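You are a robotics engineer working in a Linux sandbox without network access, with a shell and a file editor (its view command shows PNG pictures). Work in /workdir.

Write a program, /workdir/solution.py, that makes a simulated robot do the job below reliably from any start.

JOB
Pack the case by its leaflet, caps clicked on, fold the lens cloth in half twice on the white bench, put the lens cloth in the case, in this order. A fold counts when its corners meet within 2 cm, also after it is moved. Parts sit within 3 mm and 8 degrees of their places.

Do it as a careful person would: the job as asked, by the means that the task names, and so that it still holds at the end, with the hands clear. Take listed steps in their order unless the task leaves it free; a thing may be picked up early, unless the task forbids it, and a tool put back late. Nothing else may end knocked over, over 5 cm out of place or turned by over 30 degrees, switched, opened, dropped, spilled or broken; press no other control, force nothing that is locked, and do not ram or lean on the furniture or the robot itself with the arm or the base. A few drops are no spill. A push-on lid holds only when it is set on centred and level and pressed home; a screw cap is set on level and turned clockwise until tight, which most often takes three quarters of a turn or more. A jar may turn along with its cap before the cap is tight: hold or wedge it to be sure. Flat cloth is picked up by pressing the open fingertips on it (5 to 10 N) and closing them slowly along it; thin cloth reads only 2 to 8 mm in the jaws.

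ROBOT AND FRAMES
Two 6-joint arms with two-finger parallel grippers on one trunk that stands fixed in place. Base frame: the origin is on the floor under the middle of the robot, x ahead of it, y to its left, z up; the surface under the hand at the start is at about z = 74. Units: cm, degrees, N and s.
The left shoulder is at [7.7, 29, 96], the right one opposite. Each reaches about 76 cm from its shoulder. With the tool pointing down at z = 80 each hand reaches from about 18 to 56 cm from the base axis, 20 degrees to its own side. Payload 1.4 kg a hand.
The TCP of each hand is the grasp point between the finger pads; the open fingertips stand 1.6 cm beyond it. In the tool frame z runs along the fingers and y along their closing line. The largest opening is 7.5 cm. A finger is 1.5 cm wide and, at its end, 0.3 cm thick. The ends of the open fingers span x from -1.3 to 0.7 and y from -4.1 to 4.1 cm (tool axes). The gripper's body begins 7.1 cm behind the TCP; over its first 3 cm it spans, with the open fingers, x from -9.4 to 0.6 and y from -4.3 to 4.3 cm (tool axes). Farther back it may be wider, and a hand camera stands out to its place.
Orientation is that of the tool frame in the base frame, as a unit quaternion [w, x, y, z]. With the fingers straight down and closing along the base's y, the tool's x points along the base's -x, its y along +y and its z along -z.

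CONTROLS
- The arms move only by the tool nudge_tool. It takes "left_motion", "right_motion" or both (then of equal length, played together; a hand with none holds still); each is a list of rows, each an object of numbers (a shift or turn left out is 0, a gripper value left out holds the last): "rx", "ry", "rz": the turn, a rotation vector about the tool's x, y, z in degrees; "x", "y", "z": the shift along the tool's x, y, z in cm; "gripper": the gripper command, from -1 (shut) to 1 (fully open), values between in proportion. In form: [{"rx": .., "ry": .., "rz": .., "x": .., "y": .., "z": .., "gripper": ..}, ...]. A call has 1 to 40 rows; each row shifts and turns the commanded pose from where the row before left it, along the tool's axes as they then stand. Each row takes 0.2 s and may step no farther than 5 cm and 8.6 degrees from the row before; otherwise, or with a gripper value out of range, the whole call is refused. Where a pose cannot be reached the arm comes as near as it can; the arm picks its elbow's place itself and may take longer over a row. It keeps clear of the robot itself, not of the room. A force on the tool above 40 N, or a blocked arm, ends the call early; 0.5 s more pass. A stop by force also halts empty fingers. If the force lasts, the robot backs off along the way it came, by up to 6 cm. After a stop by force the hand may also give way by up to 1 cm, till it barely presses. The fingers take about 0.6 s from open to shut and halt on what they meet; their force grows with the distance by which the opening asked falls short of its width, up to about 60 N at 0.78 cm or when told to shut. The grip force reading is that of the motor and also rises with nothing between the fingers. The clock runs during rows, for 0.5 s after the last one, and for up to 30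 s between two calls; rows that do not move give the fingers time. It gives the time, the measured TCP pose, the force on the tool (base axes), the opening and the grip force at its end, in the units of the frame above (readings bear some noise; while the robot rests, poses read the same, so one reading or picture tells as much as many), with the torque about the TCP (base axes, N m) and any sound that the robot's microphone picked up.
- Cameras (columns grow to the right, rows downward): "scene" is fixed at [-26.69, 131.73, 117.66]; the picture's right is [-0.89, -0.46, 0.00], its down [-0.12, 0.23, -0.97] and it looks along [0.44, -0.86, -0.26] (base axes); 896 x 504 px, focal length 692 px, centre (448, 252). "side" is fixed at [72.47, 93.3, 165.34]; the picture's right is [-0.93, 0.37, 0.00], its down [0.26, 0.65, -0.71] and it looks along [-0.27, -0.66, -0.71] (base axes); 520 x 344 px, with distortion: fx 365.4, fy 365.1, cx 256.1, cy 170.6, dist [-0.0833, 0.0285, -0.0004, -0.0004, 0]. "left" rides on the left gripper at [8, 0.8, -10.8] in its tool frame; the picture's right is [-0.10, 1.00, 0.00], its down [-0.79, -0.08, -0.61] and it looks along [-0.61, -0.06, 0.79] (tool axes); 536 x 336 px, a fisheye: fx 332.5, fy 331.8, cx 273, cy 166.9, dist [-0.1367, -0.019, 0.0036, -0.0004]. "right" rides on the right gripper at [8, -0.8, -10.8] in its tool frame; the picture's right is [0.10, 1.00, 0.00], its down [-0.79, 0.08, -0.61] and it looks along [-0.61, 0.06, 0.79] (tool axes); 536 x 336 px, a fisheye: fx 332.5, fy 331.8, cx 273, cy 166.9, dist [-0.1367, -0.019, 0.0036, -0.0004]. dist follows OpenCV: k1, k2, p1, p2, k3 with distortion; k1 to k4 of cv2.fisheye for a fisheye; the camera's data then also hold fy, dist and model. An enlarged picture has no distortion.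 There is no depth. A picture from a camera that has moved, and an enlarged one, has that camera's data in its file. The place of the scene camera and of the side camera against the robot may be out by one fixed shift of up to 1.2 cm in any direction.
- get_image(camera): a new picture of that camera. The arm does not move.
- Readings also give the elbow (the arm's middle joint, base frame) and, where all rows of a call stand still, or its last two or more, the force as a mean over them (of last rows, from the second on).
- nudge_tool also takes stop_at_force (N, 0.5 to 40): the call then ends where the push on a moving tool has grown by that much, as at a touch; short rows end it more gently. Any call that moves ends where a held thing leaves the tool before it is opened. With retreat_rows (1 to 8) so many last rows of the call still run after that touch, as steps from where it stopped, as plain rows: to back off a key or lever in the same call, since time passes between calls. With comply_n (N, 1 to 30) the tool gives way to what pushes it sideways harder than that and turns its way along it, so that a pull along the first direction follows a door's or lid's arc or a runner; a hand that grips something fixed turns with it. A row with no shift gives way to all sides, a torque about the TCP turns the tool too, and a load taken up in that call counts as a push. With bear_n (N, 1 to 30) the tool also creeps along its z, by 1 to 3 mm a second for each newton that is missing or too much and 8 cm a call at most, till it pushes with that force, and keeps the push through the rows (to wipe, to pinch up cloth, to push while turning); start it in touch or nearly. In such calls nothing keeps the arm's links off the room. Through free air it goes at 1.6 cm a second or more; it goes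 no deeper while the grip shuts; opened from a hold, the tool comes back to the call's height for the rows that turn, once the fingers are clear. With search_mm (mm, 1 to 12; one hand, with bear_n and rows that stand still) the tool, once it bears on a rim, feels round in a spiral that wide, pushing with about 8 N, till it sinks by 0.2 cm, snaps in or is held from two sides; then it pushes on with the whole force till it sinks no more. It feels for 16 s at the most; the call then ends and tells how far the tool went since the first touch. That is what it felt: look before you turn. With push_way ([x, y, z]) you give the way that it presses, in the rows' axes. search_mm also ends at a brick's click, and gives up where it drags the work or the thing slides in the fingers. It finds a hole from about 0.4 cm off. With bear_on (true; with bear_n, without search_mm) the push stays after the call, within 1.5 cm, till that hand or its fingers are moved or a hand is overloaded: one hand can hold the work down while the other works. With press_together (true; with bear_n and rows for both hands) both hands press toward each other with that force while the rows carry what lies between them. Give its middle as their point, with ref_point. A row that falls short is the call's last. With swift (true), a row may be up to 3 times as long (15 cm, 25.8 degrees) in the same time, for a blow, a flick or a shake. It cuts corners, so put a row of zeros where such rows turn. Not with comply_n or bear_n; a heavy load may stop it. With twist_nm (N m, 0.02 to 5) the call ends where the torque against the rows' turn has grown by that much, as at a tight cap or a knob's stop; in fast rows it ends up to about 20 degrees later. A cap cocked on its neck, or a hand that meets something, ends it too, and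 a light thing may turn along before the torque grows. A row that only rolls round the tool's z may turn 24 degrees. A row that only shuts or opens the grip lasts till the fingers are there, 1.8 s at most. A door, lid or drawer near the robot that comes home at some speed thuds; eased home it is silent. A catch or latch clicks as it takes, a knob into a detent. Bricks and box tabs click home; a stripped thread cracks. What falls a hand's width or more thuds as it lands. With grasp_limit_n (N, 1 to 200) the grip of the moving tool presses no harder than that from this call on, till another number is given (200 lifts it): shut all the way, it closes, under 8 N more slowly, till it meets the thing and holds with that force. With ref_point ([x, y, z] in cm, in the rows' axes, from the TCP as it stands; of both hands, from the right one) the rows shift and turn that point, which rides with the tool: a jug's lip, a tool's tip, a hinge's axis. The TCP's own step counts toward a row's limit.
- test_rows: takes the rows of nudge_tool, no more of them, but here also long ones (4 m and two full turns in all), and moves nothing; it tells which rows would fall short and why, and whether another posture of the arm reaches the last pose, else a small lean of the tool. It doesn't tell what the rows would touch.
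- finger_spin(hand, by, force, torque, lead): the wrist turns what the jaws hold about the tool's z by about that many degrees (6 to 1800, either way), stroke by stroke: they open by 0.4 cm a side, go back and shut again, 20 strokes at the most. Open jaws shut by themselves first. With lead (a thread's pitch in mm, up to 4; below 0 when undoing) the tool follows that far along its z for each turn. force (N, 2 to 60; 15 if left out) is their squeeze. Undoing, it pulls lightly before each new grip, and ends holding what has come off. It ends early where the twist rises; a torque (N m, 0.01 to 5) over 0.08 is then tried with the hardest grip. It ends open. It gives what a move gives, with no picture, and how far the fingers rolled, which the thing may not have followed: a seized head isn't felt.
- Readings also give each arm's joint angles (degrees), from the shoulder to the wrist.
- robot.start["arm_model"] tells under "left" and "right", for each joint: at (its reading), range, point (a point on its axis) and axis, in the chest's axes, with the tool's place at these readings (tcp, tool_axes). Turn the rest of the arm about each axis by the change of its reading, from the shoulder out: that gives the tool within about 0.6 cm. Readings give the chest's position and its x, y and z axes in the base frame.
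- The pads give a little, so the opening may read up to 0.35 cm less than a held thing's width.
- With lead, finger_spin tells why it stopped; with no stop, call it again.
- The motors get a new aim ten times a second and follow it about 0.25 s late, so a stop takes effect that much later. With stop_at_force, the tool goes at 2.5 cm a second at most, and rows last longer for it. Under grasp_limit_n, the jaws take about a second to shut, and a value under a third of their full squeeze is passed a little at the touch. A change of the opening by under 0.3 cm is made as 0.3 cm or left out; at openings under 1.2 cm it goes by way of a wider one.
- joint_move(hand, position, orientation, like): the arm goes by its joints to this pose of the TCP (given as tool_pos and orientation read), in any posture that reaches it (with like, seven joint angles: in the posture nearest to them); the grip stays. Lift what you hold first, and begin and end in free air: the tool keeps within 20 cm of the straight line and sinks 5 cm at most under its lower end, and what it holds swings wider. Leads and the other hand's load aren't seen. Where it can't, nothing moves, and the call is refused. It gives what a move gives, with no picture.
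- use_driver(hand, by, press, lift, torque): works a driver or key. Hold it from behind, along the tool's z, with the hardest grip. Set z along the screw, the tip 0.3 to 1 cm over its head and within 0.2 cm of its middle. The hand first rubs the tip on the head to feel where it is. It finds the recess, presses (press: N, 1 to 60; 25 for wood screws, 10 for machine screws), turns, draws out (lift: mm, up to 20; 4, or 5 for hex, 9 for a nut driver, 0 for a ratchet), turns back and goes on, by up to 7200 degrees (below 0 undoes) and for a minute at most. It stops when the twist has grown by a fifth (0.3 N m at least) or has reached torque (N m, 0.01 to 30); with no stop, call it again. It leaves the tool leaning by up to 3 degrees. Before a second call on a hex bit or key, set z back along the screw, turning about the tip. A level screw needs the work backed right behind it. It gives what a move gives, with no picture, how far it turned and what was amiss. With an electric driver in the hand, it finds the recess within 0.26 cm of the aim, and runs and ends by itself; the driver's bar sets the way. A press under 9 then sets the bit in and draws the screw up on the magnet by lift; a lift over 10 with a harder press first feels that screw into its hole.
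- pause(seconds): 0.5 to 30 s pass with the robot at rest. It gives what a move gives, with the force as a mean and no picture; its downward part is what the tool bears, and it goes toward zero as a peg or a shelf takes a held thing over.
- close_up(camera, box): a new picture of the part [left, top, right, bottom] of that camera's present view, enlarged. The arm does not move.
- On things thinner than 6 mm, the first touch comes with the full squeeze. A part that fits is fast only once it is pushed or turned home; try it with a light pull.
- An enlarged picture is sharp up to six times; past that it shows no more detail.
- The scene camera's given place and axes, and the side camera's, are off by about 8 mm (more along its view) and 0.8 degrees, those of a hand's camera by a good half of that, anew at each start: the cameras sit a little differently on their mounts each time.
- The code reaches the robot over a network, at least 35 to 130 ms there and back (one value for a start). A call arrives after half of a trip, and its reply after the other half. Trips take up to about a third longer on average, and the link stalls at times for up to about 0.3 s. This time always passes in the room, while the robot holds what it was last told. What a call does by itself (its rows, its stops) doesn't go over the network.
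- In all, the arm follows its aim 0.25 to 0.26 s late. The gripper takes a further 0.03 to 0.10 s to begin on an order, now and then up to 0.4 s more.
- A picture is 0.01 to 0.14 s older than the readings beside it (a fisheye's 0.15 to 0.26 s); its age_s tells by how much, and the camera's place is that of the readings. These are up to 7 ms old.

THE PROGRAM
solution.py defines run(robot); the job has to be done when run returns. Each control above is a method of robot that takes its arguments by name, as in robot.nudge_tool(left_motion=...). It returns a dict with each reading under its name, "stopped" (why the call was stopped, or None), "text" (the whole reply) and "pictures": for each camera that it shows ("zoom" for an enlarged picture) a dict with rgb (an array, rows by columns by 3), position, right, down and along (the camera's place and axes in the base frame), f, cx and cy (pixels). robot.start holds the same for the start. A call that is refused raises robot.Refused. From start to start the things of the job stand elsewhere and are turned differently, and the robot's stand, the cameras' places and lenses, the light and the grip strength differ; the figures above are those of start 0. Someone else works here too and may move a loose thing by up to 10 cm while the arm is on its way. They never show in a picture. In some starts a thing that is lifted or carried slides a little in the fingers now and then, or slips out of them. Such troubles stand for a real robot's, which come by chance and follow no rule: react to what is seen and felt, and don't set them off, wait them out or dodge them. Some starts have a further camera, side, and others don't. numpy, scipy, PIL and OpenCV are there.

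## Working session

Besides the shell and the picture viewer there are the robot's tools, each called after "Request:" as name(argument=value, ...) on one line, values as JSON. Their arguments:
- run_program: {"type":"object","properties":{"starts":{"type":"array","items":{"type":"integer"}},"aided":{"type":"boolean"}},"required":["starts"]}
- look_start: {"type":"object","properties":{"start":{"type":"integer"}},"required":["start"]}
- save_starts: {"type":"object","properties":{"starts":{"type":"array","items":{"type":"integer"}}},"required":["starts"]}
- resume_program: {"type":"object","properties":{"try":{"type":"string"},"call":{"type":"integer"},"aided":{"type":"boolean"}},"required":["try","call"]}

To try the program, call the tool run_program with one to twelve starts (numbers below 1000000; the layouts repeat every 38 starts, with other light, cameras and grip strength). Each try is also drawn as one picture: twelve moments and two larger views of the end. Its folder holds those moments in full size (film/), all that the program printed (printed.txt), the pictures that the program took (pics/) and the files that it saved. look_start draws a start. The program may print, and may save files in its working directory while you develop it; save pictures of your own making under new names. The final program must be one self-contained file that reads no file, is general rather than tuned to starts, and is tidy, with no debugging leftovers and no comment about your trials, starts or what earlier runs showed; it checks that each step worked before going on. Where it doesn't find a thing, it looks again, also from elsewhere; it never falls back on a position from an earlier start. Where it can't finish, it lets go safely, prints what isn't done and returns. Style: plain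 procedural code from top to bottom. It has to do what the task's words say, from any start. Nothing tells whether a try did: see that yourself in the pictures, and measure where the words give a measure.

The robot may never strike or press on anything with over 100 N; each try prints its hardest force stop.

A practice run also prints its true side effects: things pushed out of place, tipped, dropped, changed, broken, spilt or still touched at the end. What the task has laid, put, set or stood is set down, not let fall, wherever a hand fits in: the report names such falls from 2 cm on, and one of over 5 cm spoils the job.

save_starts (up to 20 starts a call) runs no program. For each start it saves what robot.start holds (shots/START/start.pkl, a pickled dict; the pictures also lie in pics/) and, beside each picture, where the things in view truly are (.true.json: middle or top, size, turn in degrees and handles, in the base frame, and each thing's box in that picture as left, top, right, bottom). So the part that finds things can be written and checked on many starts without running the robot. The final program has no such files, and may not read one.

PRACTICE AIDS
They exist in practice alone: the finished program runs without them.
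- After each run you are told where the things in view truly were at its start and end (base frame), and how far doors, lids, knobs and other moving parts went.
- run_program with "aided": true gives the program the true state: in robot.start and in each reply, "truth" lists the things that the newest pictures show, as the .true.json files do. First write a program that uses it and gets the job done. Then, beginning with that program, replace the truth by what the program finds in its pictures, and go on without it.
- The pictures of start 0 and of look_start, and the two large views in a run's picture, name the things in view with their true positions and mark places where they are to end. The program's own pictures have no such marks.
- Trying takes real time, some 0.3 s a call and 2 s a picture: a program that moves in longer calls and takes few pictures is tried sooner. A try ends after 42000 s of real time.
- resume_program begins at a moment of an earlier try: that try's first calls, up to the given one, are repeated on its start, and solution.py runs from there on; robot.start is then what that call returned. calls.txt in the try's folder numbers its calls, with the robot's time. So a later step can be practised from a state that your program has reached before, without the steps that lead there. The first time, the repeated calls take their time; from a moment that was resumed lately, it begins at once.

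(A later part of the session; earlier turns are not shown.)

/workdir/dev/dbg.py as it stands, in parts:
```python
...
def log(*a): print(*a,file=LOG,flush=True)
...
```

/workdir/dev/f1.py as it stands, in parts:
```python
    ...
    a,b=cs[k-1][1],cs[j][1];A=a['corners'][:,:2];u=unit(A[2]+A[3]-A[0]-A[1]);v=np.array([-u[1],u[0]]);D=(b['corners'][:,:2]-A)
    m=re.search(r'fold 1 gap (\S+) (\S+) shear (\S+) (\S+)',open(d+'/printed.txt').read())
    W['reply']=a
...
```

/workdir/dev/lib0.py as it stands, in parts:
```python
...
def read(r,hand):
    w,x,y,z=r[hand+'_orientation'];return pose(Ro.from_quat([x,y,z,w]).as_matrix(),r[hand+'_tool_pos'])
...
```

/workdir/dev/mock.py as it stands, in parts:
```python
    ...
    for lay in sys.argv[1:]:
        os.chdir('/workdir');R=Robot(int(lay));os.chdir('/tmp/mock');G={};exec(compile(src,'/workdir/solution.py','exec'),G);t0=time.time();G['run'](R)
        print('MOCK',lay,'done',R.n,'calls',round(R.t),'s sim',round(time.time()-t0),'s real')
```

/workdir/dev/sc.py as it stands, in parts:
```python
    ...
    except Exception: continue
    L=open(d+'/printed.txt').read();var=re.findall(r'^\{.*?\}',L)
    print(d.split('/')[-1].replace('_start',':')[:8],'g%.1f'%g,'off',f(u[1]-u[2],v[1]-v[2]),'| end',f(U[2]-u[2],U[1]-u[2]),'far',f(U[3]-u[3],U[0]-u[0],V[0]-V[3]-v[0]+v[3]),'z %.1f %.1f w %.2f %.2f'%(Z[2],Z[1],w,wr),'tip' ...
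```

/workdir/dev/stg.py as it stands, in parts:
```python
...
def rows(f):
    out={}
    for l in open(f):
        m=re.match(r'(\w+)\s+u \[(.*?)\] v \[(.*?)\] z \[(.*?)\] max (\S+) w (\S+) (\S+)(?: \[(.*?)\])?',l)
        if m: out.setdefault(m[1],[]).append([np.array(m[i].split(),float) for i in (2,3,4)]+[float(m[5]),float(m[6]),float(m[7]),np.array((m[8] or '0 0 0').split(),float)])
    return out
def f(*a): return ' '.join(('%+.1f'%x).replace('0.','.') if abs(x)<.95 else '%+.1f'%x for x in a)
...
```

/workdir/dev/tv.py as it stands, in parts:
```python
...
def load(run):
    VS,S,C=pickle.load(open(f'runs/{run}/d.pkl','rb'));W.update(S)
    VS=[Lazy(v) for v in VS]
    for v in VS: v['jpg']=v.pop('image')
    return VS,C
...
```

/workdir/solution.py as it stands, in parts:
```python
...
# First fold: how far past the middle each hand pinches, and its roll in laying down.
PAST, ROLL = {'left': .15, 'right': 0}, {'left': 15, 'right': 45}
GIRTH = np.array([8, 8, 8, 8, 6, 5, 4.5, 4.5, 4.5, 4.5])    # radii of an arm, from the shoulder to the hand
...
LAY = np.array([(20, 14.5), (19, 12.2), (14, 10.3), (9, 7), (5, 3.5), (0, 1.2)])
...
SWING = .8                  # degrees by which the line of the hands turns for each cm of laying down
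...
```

```bash
cd /workdir/dev; cat p3.py; cat z2.py
```

```text
# ---------------------------------------------------------------- moving the arms

SLACK = np.array([.15, .9, .3, .45, .45, .4])       # degrees by which each joint trails its command
STIFFNESS = np.array([1.4, 1.4, 1.4, .175, .175, .175])     # N m per degree


def call(tool_name, **arguments):
    try:
        W['reply'] = getattr(W['robot'], tool_name)(**arguments)
    except W['robot'].Refused as refusal:
        raise Trouble('the robot refused a move: %s' % refusal)
    W['heard'] += ' '.join(line for line in W['reply']['text'].split('\n') if line.startswith('heard'))
    return W['reply']


def path_to(A, B, step=3.0, turn=6.0, least=1):
    """Poses along the straight way from A to B, without A."""
    v = between(A, B)
    n = max(least, int(np.ceil(max(norm(v[:3]) / step, norm(v[3:]) / turn))))
    return [A @ twist(v * k / n) for k in range(1, n + 1)]


def paths_to(starts, ends, step=3.0, turn=6.0):
    """Straight ways for each hand in ends, all with the same number of poses."""
    n = max(len(path_to(starts[hand], T, step, turn)) for hand, T in ends.items())
    return {hand: path_to(starts[hand], T, step, turn, n) for hand, T in ends.items()}


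def send(angles, widths=None, **how):
    """Commands each hand through its list of joint angles; tells whether all rows ran."""
    poses, grips = {hand: [W['command'][hand]] for hand in angles}, []
    for i, row in enumerate(zip(*angles.values())):
        ways = paths_to({hand: way[-1] for hand, way in poses.items()},
                        {hand: forward(hand, q) for hand, q in zip(angles, row)}, 4.9, 8.4)
        for hand, way in ways.items():
            poses[hand] += way
        grips += [{} if widths is None else {'gripper': float(min(2 * widths[i] / FULL_OPEN - 1, 1))}] * len(way)
    for i in range(0, len(grips), 40):
        rows = {hand + '_motion': [dict(zip(('x', 'y', 'z', 'rx', 'ry', 'rz'), map(float, between(A, B))), **grip)
                                   for A, B, grip in zip(way[i:], way[i + 1:], grips[i:i + 40])]
                for hand, way in poses.items()}
        reply = call('nudge_tool', **rows, **how, grasp_limit_n=max(W['squeeze'][hand] for hand in angles))
        for hand, way in poses.items():
            W['command'][hand] = way[:i + 41][-1]
            if read_joints(hand)[2] < 16:       # an elbow that is past straight doesn't come back by itself
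                anchor(hand, W['command'][hand])
            elif reply['stopped'] or how or 'out of reach' in reply['text'] or hand in W['adrift']:
                anchor(hand, read_pose(hand))
        if reply['stopped']:
            for hand in SIDE.keys() - poses:        # a stop also cancels the command of a hand at rest
                anchor(hand, W['command'][hand])
            return False
    return True


def learn_sag(hand, before):
    """Updates the middle of each joint's dead band from a move in free air that began at these angles."""
    q, sag = read_joints(hand), W['sag'][hand]
    lag = joints_for(hand, W['command'][hand]) - q
    found = np.where(abs(q - before) > .12, lag - SLACK * np.sign(q - before), np.clip(sag, lag - SLACK, lag + SLACK))
    W['sag'][hand] = np.clip(sag + .3 * (found - sag), -1.5, 1.5)


def motor_angles(hand, T):
    """What the joints read when the tool really is at the pose, or as near to it as they go."""
    low, high = LIMITS[:, 0] + [1, 1, 25, 1, 1, 1], LIMITS[:, 1] - 1
    q = real = np.clip(joints_for(hand, T), low, high)
    for _ in range(4):
        q = np.clip(real - joint_error(hand, steering(hand, q)), low, high)
    return q


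def anchor(hand, command):
    """Commands a pose by the joints, after which the commanded pose is known exactly; if refused, it is adrift."""
    W['command'][hand] = command
    W['adrift'].add(hand)
    with contextlib.suppress(Trouble):
        call('joint_move', hand=hand, position=command[:3, 3].tolist(), like=np.insert(joints_for(hand, command), 2, 0).tolist(),
             orientation=np.roll(Rotation.from_matrix(command[:3, :3]).as_quat(), 1).tolist())
        W['adrift'].remove(hand)


def follow(ways, width=None, **how):
    """Runs each hand along its list of poses, each joint's command leading by its dead band."""
    angles = {}
    for hand, poses in ways.items():
        q = np.array([read_joints(hand)] + [motor_angles(hand, T) for T in poses])
        angles[hand] = q[1:] + W['sag'][hand] + SLACK * np.tanh(np.diff(q, axis=0) / .05)
    return send(angles, None if width is None else np.broadcast_to(width, len(poses)), **how)


def glide(hand, T, step=3.0, width=None):
    return follow({hand: path_to(tool_now(hand), T, step, 2.5 * step)}, width)


def set_fingers(hand, widths):
    """Runs the fingers through the widths while the arm's command stays."""
    return send({hand: [joints_for(hand, W['command'][hand])] * len(widths)}, widths)


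def miss_of(hand, goal, grip):
    """Shift and turn (base axes) still needed to bring the frame grip, which rides on the tool, to the goal."""
    now = tool_now(hand) @ grip
    v = between(now, goal)
    return np.r_[now[:3, :3] @ v[:3], now[:3, :3] @ v[3:]]


def settle(hand, goal, grip=np.eye(4), within=(.1, .1, .2, 1.5, 1.5, 3), tries=8):
    """Brings the frame grip to the goal although the joints stick and slip, by moving few of them at a time."""
    extra = np.zeros(6)
    for _ in range(tries):
        miss = miss_of(hand, goal, grip) / within
        if max(norm(miss[:2]), *abs(miss[2:])) < 1:
            return True
        q = read_joints(hand)
        now = tool_now(hand)
        J = jacobian(hand, joints_for(hand, now), shift(*(now @ grip)[:3, 3])) / np.array(within)[:, None]
        options = []
        for subset in range(1, 64):
            moving = np.array([subset >> i & 1 for i in range(6)], bool)
            K = J * moving
            step = np.linalg.solve(K.T @ K + .05 * np.eye(6), K.T @ miss)
            step = np.sign(step) * np.maximum(abs(step), np.minimum(SLACK, .3))
            options.append((((miss - K @ step) ** 2).sum() + ((K * np.minimum(SLACK, .3) / 2) ** 2).sum(), step))
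        step = min(options, key=lambda option: option[0])[1]
        if not send({hand: [q + step + W['sag'][hand] + np.sign(step) * (SLACK + extra)]}):
            return False
        learn_sag(hand, q)
        stuck = (step != 0) & ((read_joints(hand) - q) * np.sign(step) < .12)
        extra = np.where(stuck, np.minimum(extra + .1, .6), 0)
    return False


# ---------------------------------------------------------------- keeping clear

def hand_points(width):
    """Points on the outside of the fingers, the palm, the wrist and the camera, in the tool frame."""
    points = []
    for z in (1.6, 1, .3, -.5, -1.5, -2.8, -4.2, -5.6, -7.1):
        front, thick = -.9 + .98 * (z - 1.6), .35 + .22 * (1.6 - z)
        points += [(x, s * (width / 2 + y), z) for x in np.linspace(front, .7, 2 + int((.7 - front) / 1.3))
                   for y in (0, thick) for s in (1, -1)]
    points += [(x, y, z) for x in np.linspace(-9.4, .7, 6) for y in np.linspace(-4.5, 4.5, 7) for z in (-7.1, -10.1)]
    points += [(-4.4 + r * np.cos(t), r * np.sin(t), z) for r, z in ((3.2, -13), (4.5, -16), (4.5, -20), (4.5, -24))
               for t in np.arange(12) * np.pi / 6]
    points += [(x, y, z) for x in (2.5, 4.5, 6.5, 8.3, 10.2) for y in (-2.3, -.8, .8, 2.3) for z in (-10.2, -13)]
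    return np.array(points)


@functools.lru_cache()
def few_hand_points(width):
    points = hand_points(width)
    return points[np.union1d(ConvexHull(points).vertices, range(0, len(points), 3))]


def part_points(name):
    return np.vstack([ring_points(0, 0, z, r, 1)[:, :3] for z, r in SHAPE[name] if r > 0])


def obstacles(points, skip=()):
    """For each of the blocks and discs that the scene is made of: how far beside it the points lie, and its top."""
    def beside(xy, middle, half):
        return np.maximum(abs(xy[..., 0] - middle[0]) - half[0], abs(xy[..., 1] - middle[1]) - half[1])

    yield beside(points, (0, 0), (17, 45)), 86.5                        # the robot's own beam and shoulders
    yield np.hypot(points[..., 0] - 6.5, abs(points[..., 1]) - 30) - 5.5, 140.0
    for name, T in W['scene'].items():
        if name == 'case':
            local = apply(inv(T), points)
            edge = beside(local, (0, 0), CASE_HALF)
            yield edge, BENCH + FOAM_TOP
            yield abs(edge + .18) - .18, BENCH + CASE_RIM
            yield beside(local, (0, 3.08), (CASE_HALF[0], .18)), BENCH + DIVIDER
            for front, top in ((13, 4), (14.5, 8), (16, 13), (18, 28)):     # the leaflet leans back behind the case
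                yield beside(local, (front + 20, 3), (20, 28)), BENCH + top
        elif name not in skip:
            outline = np.vstack([SHAPE[name], (SHAPE[name][1:] + SHAPE[name][:-1]) / 2])
            if T[2, 2] > .95:
                distance = norm(points[..., :2] - T[:2, 3])
                for z, r in outline:
                    if ((outline >= (z, r)).all(1)).sum() == 1:
                        yield distance - r, T[2, 3] + z
            else:
                for z, r in outline:
                    middle = apply(T, [0, 0, z])
                    yield norm(points[..., :2] - middle[:2]) - r, middle[2] + r * norm(T[:2, 2])


def floor_under(points, margin, skip=()):
    """The height of the highest thing within the margin of each point, seen from above."""
    height = np.full(points.shape[:-1], BENCH)
    for distance, top in obstacles(points, skip):
        height[(distance < margin) & (height < top)] = top
    return height


def floor_map(margin, skip=()):
    return floor_under(grid_points(*[np.arange(-100, 100, .4)] * 2), margin, skip).reshape(500, 500)


def on_map(heights, points):
    return heights[tuple(np.clip(points[..., i] * 2.5 + 250.5, 0, 499).astype(int) for i in (0, 1))]


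def crowding(clouds, skip=()):
    """For each cloud of points a cost that grows as it nears things; about 1 where it all but touches one."""
    cost = np.exp((BENCH - clouds[..., 2].min(-1)) / .3)
    for distance, top in obstacles(clouds, skip):
        cost += np.exp(np.minimum(-np.maximum(distance, clouds[..., 2] - top).min(-1) / .3, 9))
    return cost


def placed_points(poses, points):
    return np.einsum('nij,kj->nki', poses[:, :3, :3], points) + poses[:, None, :3, 3]


def heading(T):
    """Yaw and pitch of a tool pose."""
    yaw = np.degrees(np.arctan2(-T[0, 1], T[1, 1]))
    along = rot([0, 0, -yaw]) @ T[:3, 2]
    return np.array([yaw, np.degrees(np.arctan2(along[0], -along[2]))])


def route(hand, A, B, width, load=()):
    """Poses from A to B along the lowest and shortest curve that clears everything, or None.

    load is a held thing's name and points on it, in the tool frame.
    """
    points = np.vstack([hand_points(width), *load[1:]])
    qa, qb = joints_for(hand, A), joints_for(hand, B)
    t = np.linspace(0, 1, 20 + int(max(norm(B[:2, 3] - A[:2, 3]), norm(qb - qa) / 4)))[:, None]
    poses = np.array([forward(hand, q) for q in qa + t * (qb - qa)])
    cloud = placed_points(poses, points) - poses[:, None, :3, 3]
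    pulls = np.array([(0, 0)] + [(r * np.cos(a), r * np.sin(a)) for r in (10, 24) for a in np.arange(8) * np.pi / 4])
    ways = (A[:2, 3] + t * t * (3 - 2 * t) * (B[:2, 3] - A[:2, 3]) + 3 * t * (1 - t) ** 2 * pulls[:, None, None]
            + 3 * t * t * (1 - t) * pulls[:, None]).reshape(-1, len(t), 2)
    run = np.cumsum(norm(np.diff(ways, axis=1, prepend=ways[:, :1])), 1)
    swept = ways[:, :, None] + cloud[..., :2]
    poses, options = np.tile(poses, (len(ways), 1, 1, 1)), []
    for margin, penalty in ((2.2, 0), (1.5, 2), (.9, 6), (.4, 12)):
        need = (on_map(floor_map(margin, load[:1]), swept) + margin - cloud[..., 2]).max(-1)
        need = np.maximum(need, min(A[2, 3], B[2, 3]))
        need[:, [0, -1]] = np.maximum(need[:, [0, -1]], [A[2, 3], B[2, 3]])
        heights = (need[:, None] - np.maximum(abs(run[..., None] - run[:, None]) - 1.2, 0)).max(-1)
        poses[..., :3, 3] = np.dstack([ways, heights])
        room = joint_room(hand, poses).min(1)
        cost = (penalty + .12 * run[:, -1] + heights.max(1) / 2 + heights.mean(1) / 2 + np.maximum(4 - room, 0) / 2
                + np.where(room > min(0, *joint_room(hand, np.array([A, B]))) - 4, 0, np.inf))
        options.append((cost.min(), poses[cost.argmin()].copy()))
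        if cost.min() < heights.min() + 12:
            break
    cost, poses = min(options, key=lambda option: option[0])
    if np.isinf(cost):
        return None
    poses = np.array([A] + path_to(A, poses[0], .5) + list(poses) + path_to(poses[-1], B, .5))
    rows = np.cumsum(np.maximum(norm(np.diff(poses[:, :3, 3], axis=0)) / (2 if load else 3),
                                abs(np.diff(joints_for(hand, poses), axis=0)).max(1) / 7))
    return list(poses[1:][np.diff(np.floor(rows), prepend=0) > 0]) + [B]


def travel(hand, T, width=None, load=()):
    for _ in range(2):
        poses = route(hand, tool_now(hand), T, max(opening(hand), width or 0), load)
        if poses is None:
            break
        if not follow({hand: poses}, width):
            raise Trouble('the %s hand met something on its way' % hand)
        if norm((tool_now(hand) - T)[:3, 3]) < 5:
            return
        glide(hand, shift(4, 0, 3) @ tool_now(hand), 1)     # away from the robot's body, near which the arm halts
    raise Trouble('there is no free way for the %s hand' % hand)


def back_off():
    """Lifts the empty hands that are low, after something has gone amiss."""
    for hand in SIDE:
        W['squeeze'][hand] = 200
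        if tool_now(hand)[2, 3] < BENCH + 12:
            set_fingers(hand, [max(opening(hand), 4)] * 2)
            glide(hand, shift(z=6) @ tool_now(hand), 1)


def park(hand):
    """Takes the hand out of the way, to where its camera overlooks the case."""
    place = np.array([26, 44 * SIDE[hand], 103])
    target = apply(W['scene'].get('case', shift(55, -20)), [-3, 6, 0])
    travel(hand, tool(place, bearing(target - place), 25), FULL_OPEN)


def park_both():
    park('left')
    park('right')
    W['active'] = None



_run=run
def run(robot):
    try: _run(robot)
    except Exception: log(traceback.format_exc());print('CRASH',traceback.format_exc()[-200:])
    log('END',len(CALLS),W['reply']['time_s'],round(time.time()-T0))
    if 'truth' in robot.start and not MOCK: verdict();st('end')
    dump()
```

```bash
cd /workdir/dev; cat zm.py; cat stg.py | head -40; python3 zm.py 102 240 2443 2474 2481 2462; ls /workdir/runs/102_start2443/ /workdir/runs/102_start2443/pics | head -60
```

```text
"""montage of zooms: python3 zm.py run size start.."""
import cv2,glob,sys,numpy as np
n=int(sys.argv[2]);cols=[]
for d in sorted(glob.glob('/workdir/runs/%s_*'%sys.argv[1])):
    if sys.argv[3:] and d.split('start')[-1] not in sys.argv[3:]: continue
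    F=sorted(glob.glob(d+'/z*.png'));tags=list(dict.fromkeys(f.split('_')[-1] for f in F))
    cols.append([cv2.resize(cv2.imread([f for f in F if f.endswith('_'+t)][-1 if t[:4]=='lift' else 0]),(n,n),interpolation=cv2.INTER_AREA) for t in tags])
m=max(map(len,cols));cv2.imwrite('/workdir/v/a.png',np.hstack([np.vstack(c+[np.zeros((n,n,3),np.uint8)]*(m-len(c))) for c in cols]))
"""per-stage corner mismatches: python3 stg.py run [run..]"""
import sys,glob,re,numpy as np
def rows(f):
    out={}
    for l in open(f):
        m=re.match(r'(\w+)\s+u \[(.*?)\] v \[(.*?)\] z \[(.*?)\] max (\S+) w (\S+) (\S+)(?: \[(.*?)\])?',l)
        if m: out.setdefault(m[1],[]).append([np.array(m[i].split(),float) for i in (2,3,4)]+[float(m[5]),float(m[6]),float(m[7]),np.array((m[8] or '0 0 0').split(),float)])
    return out
def f(*a): return ' '.join(('%+.1f'%x).replace('0.','.') if abs(x)<.95 else '%+.1f'%x for x in a)
if __name__=='__main__':
  for r in sys.argv[1:]:
    for d in sorted(glob.glob('/workdir/runs/%s_*'%r)):
        try: R=rows(d+'/log.txt')
        except Exception: continue
        s=d.split('/')[-1].replace('_start',':')
        for t in ('strip','shut2','way2'):
            if t in R: u,v,z,*o=R[t][-1 if t=='shut2' else 0];s+=' |%s %s'%(t[:2],f(u[0]-u[3],v[0]-v[3]))+(' n %s'%f(v[1]-v[2]) if t=='strip' else ' z %.1f %.1f w %.2f %.2f'%(z[1],z[2],o[1],o[2]) if t=='shut2' else '')
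        for t in ('rel2','end2'):
            if t in R:
                u,v,z,m,*o=R[t][0];s+=' |%s 03 %s 12 %s P %s z %.1f %.1f = %.1f'%(t[:3],f(u[0]-u[3],v[0]-v[3]),f(u[1]-u[2],v[1]-v[2]),f((u[1]+u[2]-u[0]-u[3])/2,(v[1]+v[2]-v[0]-v[3])/2),z[1],z[2],m) if t=='rel2' else ' > %.1f'%m
        print(s)
/workdir/runs/102_start2443/:
calls.txt
d.pkl
film
film.png
log.txt
pics
printed.txt
solution.py
z00_borne2.png
z01_stroked2.png
z02_rel2.png
z03_on2.png

/workdir/runs/102_start2443/pics:
000_left.json
000_left.png
000_right.json
000_right.png
000_scene.json
000_scene.png
000_side.json
000_side.png
006_right.json
006_right.png
008_right.json
008_right.png
011_right.json
011_right.png
013_right.json
013_right.png
016_right.json
016_right.png
018_right.json
018_right.png
021_right.json
021_right.png
023_right.json
023_right.png
029_left.json
029_left.png
031_left.json
031_left.png
034_left.json
034_left.png
036_left.json
036_left.png
039_left.json
039_left.png
042_left.json
042_left.png
045_left.json
045_left.png
046_scene.json
046_scene.png
049_left.json
049_left.png
051_left.json
051_left.png
054_left.json
```

View /workdir/v/a.png

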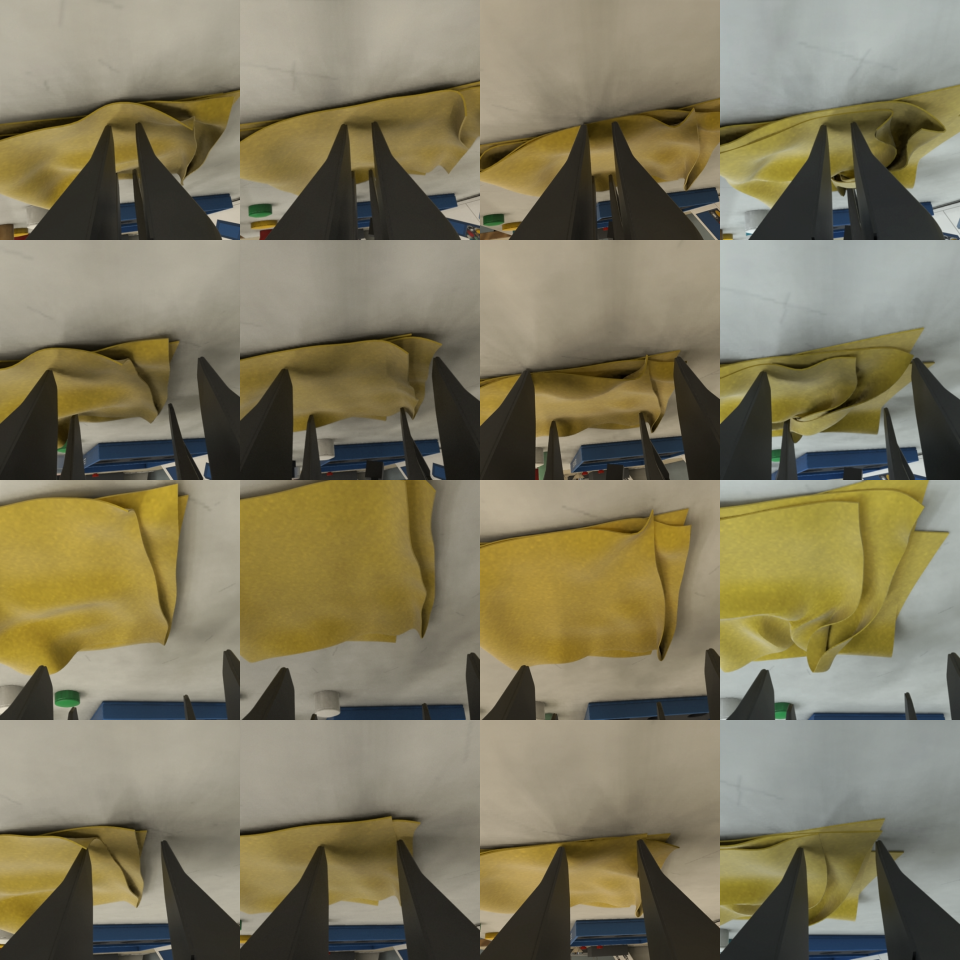

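```bash
cd /workdir/dev; for f in z1.py z5.py z6.py z8.py bay.py y4.py; do echo "## $f"; cat $f | cut -c1-260; done; ls -d /workdir/runs/* | sed 's/_start.*//' | uniq -c | tail -25 | awk '{printf "%s:%s ", $2,$1}' | sed 's#/workdir/runs/##g'; grep -l '^left ' /workdir/runs/*/log.txt | sed 's#/workdir/runs/##; s/_start.*//' | uniq -c | tr '\n' ' '
```

```text
## z1.py



FR={};H=['left'];MOCK=os.getcwd().startswith('/tmp/mock');CC=[None]
_call3=call
def call(tool_name,**a):
    r=_call3(tool_name,**a)
    for t in r.get('truth',[]):
        if t['name']=='lens cloth' and 'own_corners' in t: CC[0]=(len(CALLS),np.array(t['own_corners']));CALLS[-1]['corners']=CC[0][1]
    return r
def tc(): return CC[0][1] if CC[0] and CC[0][0]==len(CALLS) else true_cloth() if 'truth' in W['robot'].start and not MOCK else None
def st(tag,pic=False):
    r=tc()
    if r is None: return
    u=FR.get('u',np.array([1.,0]))
    if FR.get('follow'): u=direction(bearing(fingertips(W['active'])[:2]-r[:,:2].mean(0))+135)
    M=np.c_[u,[-u[1],u[0]]];o=r[2,:2] if FR.get('follow') or 'o' not in FR else FR['o'];c=(r[:,:2]-o)@M;d=norm(r[:,None]-r[None])
    tp=[np.r_[(fingertips(h)[:2]-o)@M,fingertips(h)[2]-74].round(1) for h in (['left'] if not FR.get('follow') else [W['active']])]
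    log(f'{tag:7s} u',c[:,0].round(1),'v',c[:,1].round(1),'z',(r[:,2]-74).round(1),'max',d.max().round(1),'w',opening('left'),opening('right'),*tp,len(CALLS))
    if pic: scenepic(tag,r.mean(0)+[-4,-6,2],half=(85,50))
    return r
def gaps(r): return '%.1f/%.1f'%(norm(r[:,None]-r[None]).max(),norm((r[:,None]-r[None])[...,:2]).max())
_note1=note
def note(tag):
    if type(tag)==tuple:
        if tag[0]=='stage':
            log('STAGE',tag[1],'call',len(CALLS),W['reply']['time_s'],round(time.time()-T0),tag[2]);dump()
            if tag[1]=='PACKED' and 'truth' in W['robot'].start and not MOCK: verdict()
            c=tc()
            if tag[1]=='STRIP' and c is not None: c=c[:,:2];FR.update(u=unit(c[0]+c[3]-c[1]-c[2]),o=c[2]);st('strip')
            if tag[1]=='PACKET': FR['follow']=1
        elif tag[0]=='scoop':
            _,t,ends,way=tag;way=np.r_[way,0];r=tc();c=np.zeros((4,3)) if r is None else np.c_[(r[:,:2]-FR['o'])@np.c_[FR['u'],[-FR['u'][1],FR['u'][0]]],r[:,2]-74]
            log('  ',t,*['| %.1f %.1f %.1f'%((fingertips(h)-(ends[h]@TIP)[:3,3])@way+opening(h)/2,np.degrees(tool_now(h)[2,1]*np.sign(tool_now(h)[:3,1]@way)),opening(h)) for h in SIDE if h in ends],c[:,int(abs(way[1])>.7)].round(1),c[1:3,2].round(1))
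        elif tag[0] in('fold','drag','aim','cost') or tag[0]=='pair' and tag[1]>6: log(*tag)
        else: _note1(tag)
    elif tag.endswith('2') or tag in('nipped','left','dragged'):
        r=st(tag,tag in FR.get('pics',('rel2','end2')))
        if tag in('rel2','end2','left') and r is not None: print(tag,gaps(r),end=' ')
    elif tag=='rel':
        c=tc()
        if c is None: return
        U=unit((c[1]+c[2]-c[0]-c[3])[:2]);u,v=c[:,:2]@U,c[:,:2]@direction(bearing(U)-90)
        print('fold 1 gap %.1f %.1f shear %.1f %.1f'%(v[0]-v[3],v[1]-v[2],u[0]-u[3],u[1]-u[2]),end=' ')
T0=time.time()
if MOCK:
    def cloth_share(*a): return 0
    def pack_case(_p=pack_case):
        if os.environ.get('PACK'): return _p()
        for n in ORDER: W['scene'][n]=goal_of(n)
    def see_cloth(hand,piece):
        if min(piece[2:])>18: piece=(*piece[:2],28.2,28.2)
        return spots((*piece[:2],piece[2]+.5,piece[3]+.5),np.array([-1,-1,1,1]),np.array([-1,1,1,-1]))
## z5.py

def at(u,v,z=0): return np.r_[FR['o']+u*FR['u']+v*FR['v'],BENCH+z]
def setup(robot,run):
    resume(robot,run);W['floor']=floor_map(1.5);W['active']='left'
    c=true_cloth()[:,:2];a=bearing(c[0]+c[3]-c[1]-c[2]);FR.update(u=direction(a),v=direction(a+90),o=c[2],a=a);st('begin')
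    return at(14.3,-7.05)[:2],a+90,14.1,28.4
def post(u,v,z,yaw,pitch,roll=0): return leaning(at(u,v,z),FR['a']+yaw,np.array([0,pitch,roll*1.]))[0]
def up(hand,z=5): glide(hand,shift(z=z)@tool_now(hand),1)
def pic(tag,u=4,v=-6,z=3,cam='scene',half=(65,42)): st(tag);scenepic(tag,at(u,v,z),cam,half)
def run(robot):
    try: trial(setup(robot,'087_start%d'%START))
    except Exception: log(traceback.format_exc())
## z6.py

def pack_case(): pass
def verdict(): pass
def stow(*a): pass
SINGLE=0
_fs=fold_second
def fold_second(piece):
    out=_fs(piece);FR['pics']=('rel2','end2')
    call('pause',seconds=15);note('waited2')
    c=tc();T=tool_now('left');ax=direction(piece[1]+np.array([-90,0]))
    down=shift(*1.5*ax[0],BENCH-fingertips('left')[2])@T
    land('left',down,.9,10);note('on2');call('pause',seconds=20);note('on2');press('left',TIP,0);lift(['left'],7);note('end2')
    return out
_ff=fold_first
def fold_first(piece):
    if not SINGLE: return _ff(piece)
    middle,line,width,length=piece;ax=direction(line+np.array([-90,0]));c=tc();FR.update(u=ax[0],o=middle)
    W['floor']=floor_map(.8);hand='left'
    place=spots(piece,-1,1)+[GAPE/2-.9,-1.1]@ax
    down=leaning(np.r_[place,BENCH],line+180,upright_lean(hand,place,line+180,(0,np.inf)))[0]
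    corner=spots(piece,-1,1);seen=see_corner(view_from_above(hand,down,[corner]),corner,line+45)
    down=shift(*(0*corner if seen is None else seen-corner))@down
    scoop({hand:down},ax[0]);note('shut2');T=tool_now(hand)
    glide(hand,shift(*3*ax[0],5)@T,1);glide(hand,shift(*9*ax[0],4)@T,1);call('pause',seconds=25);glide(hand,shift(*11*ax[0],.8)@T,1);note('laid2')
    glide(hand,shift(*15.4*ax[0],.6)@T,.4,3.4);note('stroked2');lift([hand],7);note('rel2')
    raise ValueError('done')
_run4=run
def run(robot):
    globals().update(VAR.get(START,{}))
    if START in VAR: print(VAR[START])
    _run4(robot)
A=dict(SHUT=.22);B=dict(GAPE=7.2,HEM=np.array((4.9,.6)),STROKE=6.1);C=dict(SINGLE=1)
VAR={2063:A,2056:A,2082:A,2101:B,2094:B,2120:B,2139:C,2132:C}
## z8.py

FR['pics']=()
def stow(piece,course):
    FR['follow']=0;hand='left';W['floor']=floor_map(.8);out=direction(piece[1]-45);o3=np.r_[out,0]
    for gape,stop in STEPS:
        c=tc()
        if c is None: c=np.c_[spots(piece,[1]*4,[1]*4),[74]*4]
        else: c=c+OFF[0]
        corner=c[:,:2].mean(0);corner=corner+out*((c[:,:2]-corner)@out).max()
        place=corner+(.8-gape/2)*out;yaw=piece[1]-135
        down=leaning(np.r_[place,BENCH],yaw,upright_lean(hand,place,yaw,(0,np.inf))*[0,1,1])[0]
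        travel(hand,pose_to_see(hand,down,[corner]),4);v=look(hand);seen=see_corner(v,corner,piece[1]-45,height=.5);log('corner',corner,seen)
        z=close_look(v,np.r_[corner-2*out,74.5],6);save('c',(z['image']*z['white']).clip(0,255).astype(np.uint8)[...,::-1])
        glide(hand,shift(z=4)@down)
        tip=(down@TIP)[:3,3];land(hand,pose(rot(4.5*np.r_[-out[1],out[0],0]),tip)@shift(*-tip)@down,gape,6);st('on')
        if stop:
            widths=np.linspace(gape,stop,10);gather([hand],widths,np.c_[np.outer((gape-widths)/2+1.3,-out),(widths-gape)/20]);press(hand,TIP,0);st('gath');lift([hand],6)
        else: pinch([hand],gape,-out);st('gath');unpinch([hand],1.6)
        r=st('off');call('pause',seconds=10);r=st('off')
        if r is not None: print('>',gaps(r),end=' ')
    glide(hand,shift(z=9)@down,width=6);v=look(hand);z=close_look(v,np.r_[corner-2*out,74.5],6);save('c',(z['image']*z['white']).clip(0,255).astype(np.uint8)[...,::-1])
OFF=[np.zeros(3)]
STEPS=((6,3),(5,0))
VAR={s:dict(HEM=HEM-p) for s,p in zip((2215,2208,2234,2253,2246,2272),((-2,0),(2,0),(0,1.8),(0,-1.5),(-1.5,-1.5),(1.5,1.5)))}
## bay.py
from tv import *
import glob
for d in sorted(glob.glob('runs/%s_*'%sys.argv[1])):
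    VS,C=load(d[5:]);T={}
    for c in C:
        if c: T.update(c.get('true',{}));T.update({'c':c['corners']} if 'corners' in c else {})
    o=T['case'][0][:2]+BAY_MIDDLE;print(d[5:],T['cloth'][0][:2]-o,(T['c']-[*o,74]).round(1).tolist())
## y4.py
NAMES={'polish tin':'tin','eye loupe':'loupe','lens brush':'brush','dust blower':'blower','swab tube':'swab tube','lens cleaner':'cleaner','cleaner cap':'cleaner cap','swab cap':'swab cap','polish cap':'tin cap','blue case':'case','lens cloth':'cloth'}
TRUE={};HELD={}
_call2=call
def call(tool_name,**a):
    r=_call2(tool_name,**a);now={NAMES[t['name']]:(np.array(t['centre']),t.get('tilt',0)) for t in r.get('truth',[]) if t['name'] in NAMES}
    CALLS[-1].update(true=now,sag=dict(W['sag']))
    for n,(c,tilt) in now.items():
        if n in TRUE and not(n==HELD.get('n') and min(W['squeeze'].values())<200) and (n!='cloth' and (norm(c-TRUE[n][0])>.45 or abs(tilt-TRUE[n][1])>5) or n=='cloth' and norm(c-TRUE[n][0])>1 and 'floor' not in W): log('  MOVED',len(CALLS),n,TRUE[n][0],c,tilt,
    TRUE.update(now);return r
_send=send
def send(*a,**k):
    ok=_send(*a,**k);CALLS[-1]['command']=dict(W['command']);CALLS[-1]['by']=who(2)+' '+who(3);return ok
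_fit=fit;SH={}
def fit(views,name,guess,*a):
    r=_fit(views,name,guess,*a)
    if who()=='see_part':
        SH[name]=SH.get(name,[])+[round(r[1],2)]
        if who(3)=='pick': log(f'  fit v{views[0].get("id")} {r[1]:.2f} {r[2]}',between(guess,r[0])[:3])
    return r
_plan_move=plan_move
def plan_move(name):
    r=_plan_move(name);HELD['n']=name;log(len(CALLS),W['reply']['time_s'],'PLAN',name,r[0],'pitch',heading(r[1])[1].round(),'z',r[1][2,3].round(1),heading(r[2]@r[1]).round(),heading(r[3]@r[1]).round(),'' if r[3][2,3]>74 else r[3][:2,3]);return r
def err(name,T):
    return (apply(T,[0,0,height_of(name)/2])-W['scene']['case'][:3,3]-(TRUE[name][0]-TRUE['case'][0]+[0,0,1.2])) if name in TRUE and 'case' in TRUE else np.zeros(3)
def tiltof(T): return round(np.degrees(np.arccos(min(T[2,2],1))))
_note0=note
def note(tag):
    k=tag[0]
    if k=='held':
        _,name,seen,goal,n=tag;log(f'  held c{len(CALLS)} v{len(VIEWS)-1} n{n}',*SH.pop(name,[])[:4],between(goal,seen)[:3],between(goal,seen)[3:5].round(),'err',err(name,seen),'tilt',TRUE.get(name,[0,0])[1],'grip',between(inv(HELD['g']),inv(W['grip']))[[0,2,4
    elif k=='up': HELD['g']=W['grip'];SH.clear()
    elif k=='down': pass
    elif k in('tap','rub'):
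        _,hand,name,goal=tag;m=-(goal[:3,:3].T@miss_of(hand,goal,W['grip'])[:3]);log('   ',k,len(CALLS),m,*([round(TRUE[name][0][2]-SEAT[name],1),TRUE[name][1]] if name in TRUE else []))
    elif k=='search':
        if tag[2]>.3: log('  search',tag[1],round(tag[2],2),round(tag[3],2),tag[4],tag[5][:3,2:].T.ravel().round(1))
    elif k=='in': log('  IN',tag[2][2].round(2))
    elif k=='clicked': log(' ',*tag)
    elif k=='review':
        if tag[2]<.7: log('  review',tag[1],round(tag[2],2),tag[3])
    elif k=='seat': log(f'  seat v{len(VIEWS)-1}',tag[1],*SH.pop(tag[1],[])[-14:],*((between(goal_of(tag[1]),tag[2])[:5],'err',err(tag[1],tag[2]),TRUE.get(tag[1],[0,0])[1]) if tag[2] is not None else ['LOST']))
    elif k=='trouble': log('  TROUBLE',traceback.format_exc().split('\n')[-2])
    else: _note0(tag)
SEAT={'tin':76.1,'loupe':76.3,'brush':78.3,'blower':79.1,'swab tube':77.9,'cleaner':78.6,'tin cap':77.5,'swab cap':81.2,'cleaner cap':82.0}
def verdict():
    T={}
    for cam in ('scene','left','right'): T.update({NAMES[t['name']]:t for t in W['robot'].get_image(camera=cam).get('truth',[]) if t['name'] in NAMES})
    if 'case' not in T: return
    C=pose(rot([0,0,T['case']['yaw']+90]),T['case']['centre']);bad=[]
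    for n in ORDER:
        c,tilt=(np.array(T[n]['centre']),T[n]['tilt']) if n in T else TRUE[n];d=apply(inv(C),c)[:2]-POCKET[CAP[n][0] if n in CAP else n][:2]
        if norm(d)>.35 or abs(c[2]-SEAT[n])>.15 or tilt>5: bad.append((n,d.round(1).tolist(),round(float(c[2]-SEAT[n]),1),tilt))
    print('PACK',bad or 'OK');log('PACK',bad or 'OK')
078:12 079:6 080:5 081:5 082:4 083:8 084:1 085:1 086:6 087:8 088:6 089:1 090:6 091:12 092:12 093:10 094:12 095:12 096:12 097:9 098:1 099:1 100:6 101:8 102:9       4 024       2 044       1 063       1 064       1 065       7 083       6 088       9 096 
```

```bash
cd /workdir/dev; cat > f2.py <<'E'
import glob,re,numpy as np,collections,os
from stg import rows
G=collections.defaultdict(list)
for d in sorted(glob.glob('/workdir/runs/*_start*')):
    if int(d.split('/')[-1][:3])<70: continue
    try: t=open(d+'/printed.txt').read();s=open(d+'/solution.py').read()
    except Exception: continue
    m=re.search(r'fold 1 gap (\S+) (\S+) shear (\S+) (\S+)',t)
    if not m: continue
    key=[(re.search(r'^%s = (.*?)\s*(#.*)?$'%k,s,re.M) or [0,'-'])[1] for k in ('SWING','PAST, ROLL')]
    v=re.match(r'\{.*\}',t);v=v[0] if v else ''
    v=' '.join(re.findall(r"'(?:SWING|PAST|ROLL|SKEW|LAY|DRIFT)': (?:\{.*?\}|[-\d.]+)",v))
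    G[(*key,v)].append([float(x) for x in m.groups()]+[int(d.split('/')[-1][:3])])
np.set_printoptions(precision=2,suppress=True)
for k,a in G.items(): a=np.array(a);print(str(k).replace("'",'').replace('left: ','').replace('right: ',''),len(a),sorted(set(a[:,4].astype(int).tolist())),np.median(a[:,:4],0),a[:,:4].std(0))
E
python3 f2.py; cat mock.py | head -50 | cut -c1-200
```

```text
(-, "{.4, -.1}, {0, 45}", ) 24 [70, 71] [ 1.2 -0.1 -0.1 -0.1] [0.79 0.24 0.32 0.29]
(-, "{.4, -.1}, {20, 45}", ) 12 [74] [ 0.25 -0.1  -0.5  -0.5 ] [0.47 0.2  0.19 0.26]
(-, "{.4, -.1}, {35, 45}", ) 9 [77] [ 0.  -0.2 -0.7 -0.6] [0.3  1.14 1.24 1.48]
(-, "{.4, -.1}, {15, 45}", ) 38 [83, 86, 87, 90, 91] [ 0.4 -0.1 -0.5 -0.5] [0.44 0.7  0.47 0.46]
(-, "{.05, -.1}, {15, 45}", ) 12 [92] [ 0.05  0.   -0.65 -0.75] [0.95 0.27 0.41 0.42]
(-, "{.35, -.3}, {15, 45}", ) 12 [94] [ 0.25 -0.1  -0.65 -0.6 ] [0.33 0.14 0.21 0.19]
(-, "{.45, -.55}, {15, 45}", ) 11 [95] [ 0.6 -0.1 -0.5 -0.6] [0.56 0.68 0.34 0.37]
(.8, "{.35, -.2}, {15, 45}", ) 10 [96] [ 0.65 -0.2  -0.25 -0.2 ] [0.67 1.03 0.44 0.49]
(.8, "{.15, 0}, {15, 45}", ) 30 [97, 100, 101, 102] [ 0.35 -0.05 -0.5  -0.5 ] [0.65 0.42 0.31 0.3 ]
"""kinematic stand-in for the robot, to catch crashes offline: python3 mock.py layout [file]"""
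import sys,os,pickle,time,numpy as np,cv2
os.chdir('/workdir');sys.path.insert(0,'dev')
from lay import truth
M={};exec(open('dev/p1.py').read()+open('dev/p2.py').read(),M);globals().update({k:v for k,v in M.items() if k[0]!='_'})
NAMES={'polish tin':'tin','eye loupe':'loupe','lens brush':'brush','dust blower':'blower','swab tube':'swab tube','lens cleaner':'cleaner','cleaner cap':'cleaner cap','swab cap':'swab cap','polish cap
M['hand_hulls']=lambda w:[ConvexHull([[x,k*(w/2+y),z] for z,xs,ys in ((1.55,(.65,-.8),(0,.3)),(-7.1,(.7,-9.4),(0,2.2))) for x in xs for y in ys]).equations for k in (1,-1)]
class Robot:
    class Refused(Exception): pass
    def __init__(s,lay):
        s.T=truth(lay);s.scene={NAMES[n]:shift(t['centre'][0],t['centre'][1],74) for n,t in s.T.items() if n in NAMES}
        s.cmd={h:tool([30.6,12.9*SIDE[h],95.9]) for h in SIDE};s.q={h:joints_for(h,s.cmd[h]) for h in SIDE};s.w={h:7.5 for h in SIDE};s.t=0;s.held={};s.n=0
        s.start=s.reply();s.start['truth']=list(s.T.values())
    def reply(s,text=''):
        r={'stopped':None,'text':text,'time_s':s.t}
        for h in SIDE:
            T=forward(h,s.q[h]);r.update({h+'_tool_pos':T[:3,3],h+'_orientation':np.roll(Rotation.from_matrix(T[:3,:3]).as_quat(),1),h+'_width':s.w[h],h+'_joint angles':np.insert(s.q[h],2,0),h+'_wrist
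        r['truth']=[{'name':k,'centre':apply(s.scene[n],[0,0,1.2 if n=='case' else SHAPE[n][:,0].max()/2]),'tilt':0} for k,n in NAMES.items()]
        return r
    def floor(s,n,P):
        c=apply(inv(s.scene['case']),P[:3,3])
        if n+' cap' not in SHAPE and n not in POCKET:
            b={'tin cap':'tin','swab cap':'swab tube','cleaner cap':'cleaner'}[n]
            if norm(s.scene[b][:2,3]-P[:2,3])<1: return s.scene[b][2,3]+{'tin':2.4,'swab tube':5.9,'cleaner':6.0}[b]
        if (abs(c[:2])<CASE_HALF).all(): return 74+(CASE_FLOOR if n in POCKET and norm(c[:2]-POCKET[n][:2])<.3 else FOAM_TOP)
        return 74
    def step(s,h,g=None):
        q=joints_for(h,s.cmd[h])
        if not np.isfinite(q).all(): print('MOCK unreachable',h,s.cmd[h][:3,3]);return
        d=np.array([.15,.9,.3,.45,.45,.4]);q=q-[0,-.15,0,0,0,0];s.q[h]=np.clip(np.clip(s.q[h],q-d,q+d),*LIMITS.T);T=forward(h,s.q[h])
        if h in s.held:
            n,G=s.held[h];P=T@G;f=s.floor(n,P)
            if P[2,3]<f:
                T=shift(0,0,f-P[2,3])@T;s.q[h]=joints_for(h,T)
            s.scene[n]=T@G
        z=apply(T,[.7,0,1.6])[2]
        if z<74.1: T=shift(0,0,74.1-z)@T;s.q[h]=joints_for(h,T)
        if g is not None:
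            w=(g+1)*3.75;s.w[h]=max(w,.2*(z<74.5))
            for n in SHAPE:
                p=apply(inv(s.scene[n]),apply(T,[0,0,.8]));R=SHAPE[n][:,1].max()
                if norm(p[:2])<1.2 and -.3<p[2]<SHAPE[n][:,0].max()+.3 and (h not in s.held or s.held[h][0]==n):
                    if w<2*R:
                        s.w[h]=2*R-.1
                        if h not in s.held: G=inv(T)@s.scene[n];G[1,3]=0;s.held[h]=(n,G)
                    elif h in s.held: del s.held[h];P=s.scene[n];s.scene[n]=shift(P[0,3],P[1,3],s.floor(n,P))
    def nudge_tool(s,left_motion=None,right_motion=None,**k):
        s.n+=1
        for h,rows in (('left',left_motion),('right',right_motion)):
            assert rows is None or 0<len(rows)<=40
```

```bash
cd /workdir/dev; cat > rim.py <<'E'
from stg import *
def P(x): u,v,z=x[:3];return '%s d %s e %s z %.1f %.1f %.1f %.1f =%.1f'%(f((u[1]+u[2]-u[0]-u[3])/2,(v[1]+v[2]-v[0]-v[3])/2),f(u[1]-u[2],v[1]-v[2]),f(u[0]-u[3],v[0]-v[3]),*z[[3,0,1,2]],x[3])
for r in sys.argv[1:]:
    for d in sorted(glob.glob('/workdir/runs/%s_*'%r)):
        try: R=rows(d+'/log.txt');a=R['rel2'][-1];b=R['left']
        except Exception: continue
        print(d[-4:],P(a),'|%d|'%len(b),P(b[-1]))
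E
python3 rim.py 083 088 096; grep -n "CASE_RIM\|CASE_FLOOR\|BAY_MIDDLE" p1.py p2.py | head -5
```

```text
t500 -.2 +.1 d +.9 -.5 e +1.0 -.5 z 0.1 0.2 1.0 1.2 =1.6 |2| -.5 -.5 d +.2 -.4 e +.5 -1.7 z 0.7 0.7 1.5 1.8 =1.8
t501 -.2 +1.8 d +1.0 +.0 e -.5 +1.9 z 0.1 0.1 1.0 0.9 =2.9 |2| +.0 +1.1 d +1.7 -.7 e +.0 +1.6 z 0.6 0.6 1.7 1.6 =2.6
t502 +.9 +.6 d +.8 -.4 e +.4 +.4 z 0.1 0.1 0.4 1.1 =1.6 |2| +.9 +.5 d +.5 -.3 e +.4 +.1 z 0.6 0.6 0.8 1.8 =1.6
t504 +.2 +.2 d +.5 -.2 e +.4 +.4 z 0.1 0.2 0.9 0.8 =1.0 |2| +.1 -.2 d +.5 -.5 e +.6 +.1 z 0.6 0.7 1.5 1.4 =1.2
t505 +.9 +.4 d +1.4 -.7 e +.0 +1.3 z 0.1 0.1 1.2 1.3 =2.1 |2| +.8 -.2 d +1.7 -.9 e +.3 +1.4 z 0.6 0.6 1.8 2.0 =2.4
t513 +3.5 +1.4 d +1.0 -.3 e -1.7 +2.8 z 0.1 0.1 1.4 1.5 =5.0 |2| +2.9 +.4 d +1.1 -.5 e -1.0 +2.9 z 0.6 0.6 2.0 1.9 =4.4
t520 +.8 -.3 d +.4 +.2 e +.8 +.8 z 0.1 0.1 1.1 0.9 =1.7 |2| +.9 -.8 d +.8 -.1 e +1.1 +.4 z 0.6 0.6 1.6 1.5 =2.1
2016 +.4 -.8 d +.5 -.3 e +.4 +.9 z 0.1 0.2 1.1 0.8 =1.7 |2| +.2 -1.6 d +.7 -.5 e +.5 +.5 z 0.6 0.7 1.6 1.3 =2.3
2021 +.9 -1.8 d +1.9 -3.6 e -.9 +.8 z 0.1 0.2 0.1 0.8 =4.6 |2| +.9 -2.2 d +2.1 -3.5 e -.7 +.5 z 0.6 0.7 0.8 1.7 =4.8
2028 +.0 +.4 d +.6 -.5 e +.6 -.1 z 0.1 0.2 1.0 0.8 =1.1 |2| -.5 -.2 d +.4 -.5 e +.6 +.0 z 0.6 0.7 1.6 1.3 =1.2
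2031 +.6 -.7 d +.7 -.1 e +.1 +1.2 z 0.1 0.2 1.2 1.0 =1.9 |2| -.1 -1.3 d +1.5 -.3 e +1.0 +.5 z 0.6 0.7 1.7 1.6 =2.2
2033 -.8 -1.3 d +1.4 -.2 e -.2 +.8 z 0.1 0.2 1.0 1.6 =2.6 |2| -1.4 -.7 d +1.2 -.8 e +.7 +.8 z 0.6 0.8 1.5 2.1 =2.8
2038 +.2 -.2 d +.5 +.0 e +.3 +.8 z 0.1 0.2 1.0 1.2 =1.2 |2| -.6 -.2 d +.7 -.2 e +.7 +.4 z 0.6 0.7 1.5 1.7 =1.7
2040 -.4 +.9 d +.6 +.1 e +.2 +1.1 z 0.0 0.1 1.4 1.7 =2.3 |2| -.8 +1.6 d +1.1 -.8 e +.3 +1.3 z 0.6 0.6 2.0 2.2 =3.4
2041 -1.0 -5.8 d -4.9 -10.7 e -.6 +.2 z 0.1 0.3 0.2 0.6 =11.8 |2| -2.0 -5.7 d -7.5 -10.8 e -.4 -.3 z 0.6 0.8 0.7 1.4 =13.2
2045 +.4 -.6 d +1.1 -.3 e +1.0 +.5 z 0.1 0.2 1.1 0.6 =1.8 |2| +.1 -.3 d +1.2 -.3 e +1.3 +.3 z 0.6 0.6 1.7 1.7 =1.8
p1.py:47:CASE_HALF, CASE_RIM, DIVIDER, FOAM_TOP, CASE_FLOOR = np.array([9.7, 16.1]), 2.22, 2.42, 1.76, .42
p1.py:49:BAY_MIDDLE, BAY_HALF = np.array([0, -6.4]), np.array([9.3, 9.3])
p2.py:86:    t = hit_convex(origin, directions, box_planes([*-CASE_HALF, 0], [*CASE_HALF, CASE_RIM]))
p2.py:88:                                for z in (CASE_RIM, DIVIDER, FOAM_TOP, CASE_FLOOR))
p2.py:96:        level[inside] = CASE_FLOOR
```

```bash
cd /workdir/dev; grep -il "crease" *.py | tr '\n' ' '; grep -ih "crease" p8_*.py x*.py z*.py v*.py | sort | uniq -c | sort -rn | cut -c1-200 | head -14; grep -l -i "def crease\|def iron\|def flatten" /workdir/runs/*/solution.py | sed 's#/workdir/runs/##; s/_start.*//' | uniq | tr '\n' ' '; python3 - <<'E'
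import json,glob
f=sorted(glob.glob('/workdir/shots/*/pics/*scene.true.json'))[0]
d=json.load(open(f));print([t for t in (d if type(d)==list else d['things']) if 'cloth' in t['name']])
E
tail -3 /workdir/runs/102_start2462/printed.txt | cut -c1-300; ls /workdir/runs/102_start2462/film
```

```text
p8_v2.py p8_v3.py p8_v4.py p8_v5.py       2 INSET, HEM = 1.2, 2.9       # how far from the cloth's side, and from the last crease, the fingertips pinch
      2     """Where the fingertips end the second fold, and on what line: near the robot, with the crease toward it."""
      2     """Pinches the folded cloth beside its last crease, which is on the right of the line, and lays it in the bay."""
      1 OPT = dict(crease=.7, upper=.65, slack=.3)
      1     """Presses the fingertips on the very edge: on the crease, or on the lower layer's hem beside the upper layer."""
      1         inward = lower + OPT['crease'] if hand == 'right' else max(upper - OPT['upper'], lower + .45) if upper < lower + 2.2 else lower + .6
[{'name': 'lens cloth', 'centre': [58.3, 26.6, 74.0], 'corners': [[74.1, 14.9, 74.1], [69.6, 42.7, 74.1], [41.6, 38.7, 74.1], [46.1, 10.9, 74.1]], 'top_z': 74.2, 'own_corners': [[41.6, 38.7, 74.1], [46.1, 10.9, 74.1], [74.1, 14.9, 74.1], [69.6, 42.7, 74.1]], 'lies_open': 1.0, 'box': [198, 267, 393, 325]}]
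{}
fold 1 gap -0.0 -0.3 shear -0.4 -0.5 rel2 2.1/1.7 > 2.1/1.9 > 2.2/2.0 > 2.3/2.1 
00_0s.png
01_20s.png
02_47s.png
03_79s.png
04_94s.png
05_127s.png
06_174s.png
07_205s.png
08_228s.png
09_264s.png
10_317s.png
11_358s.png
```

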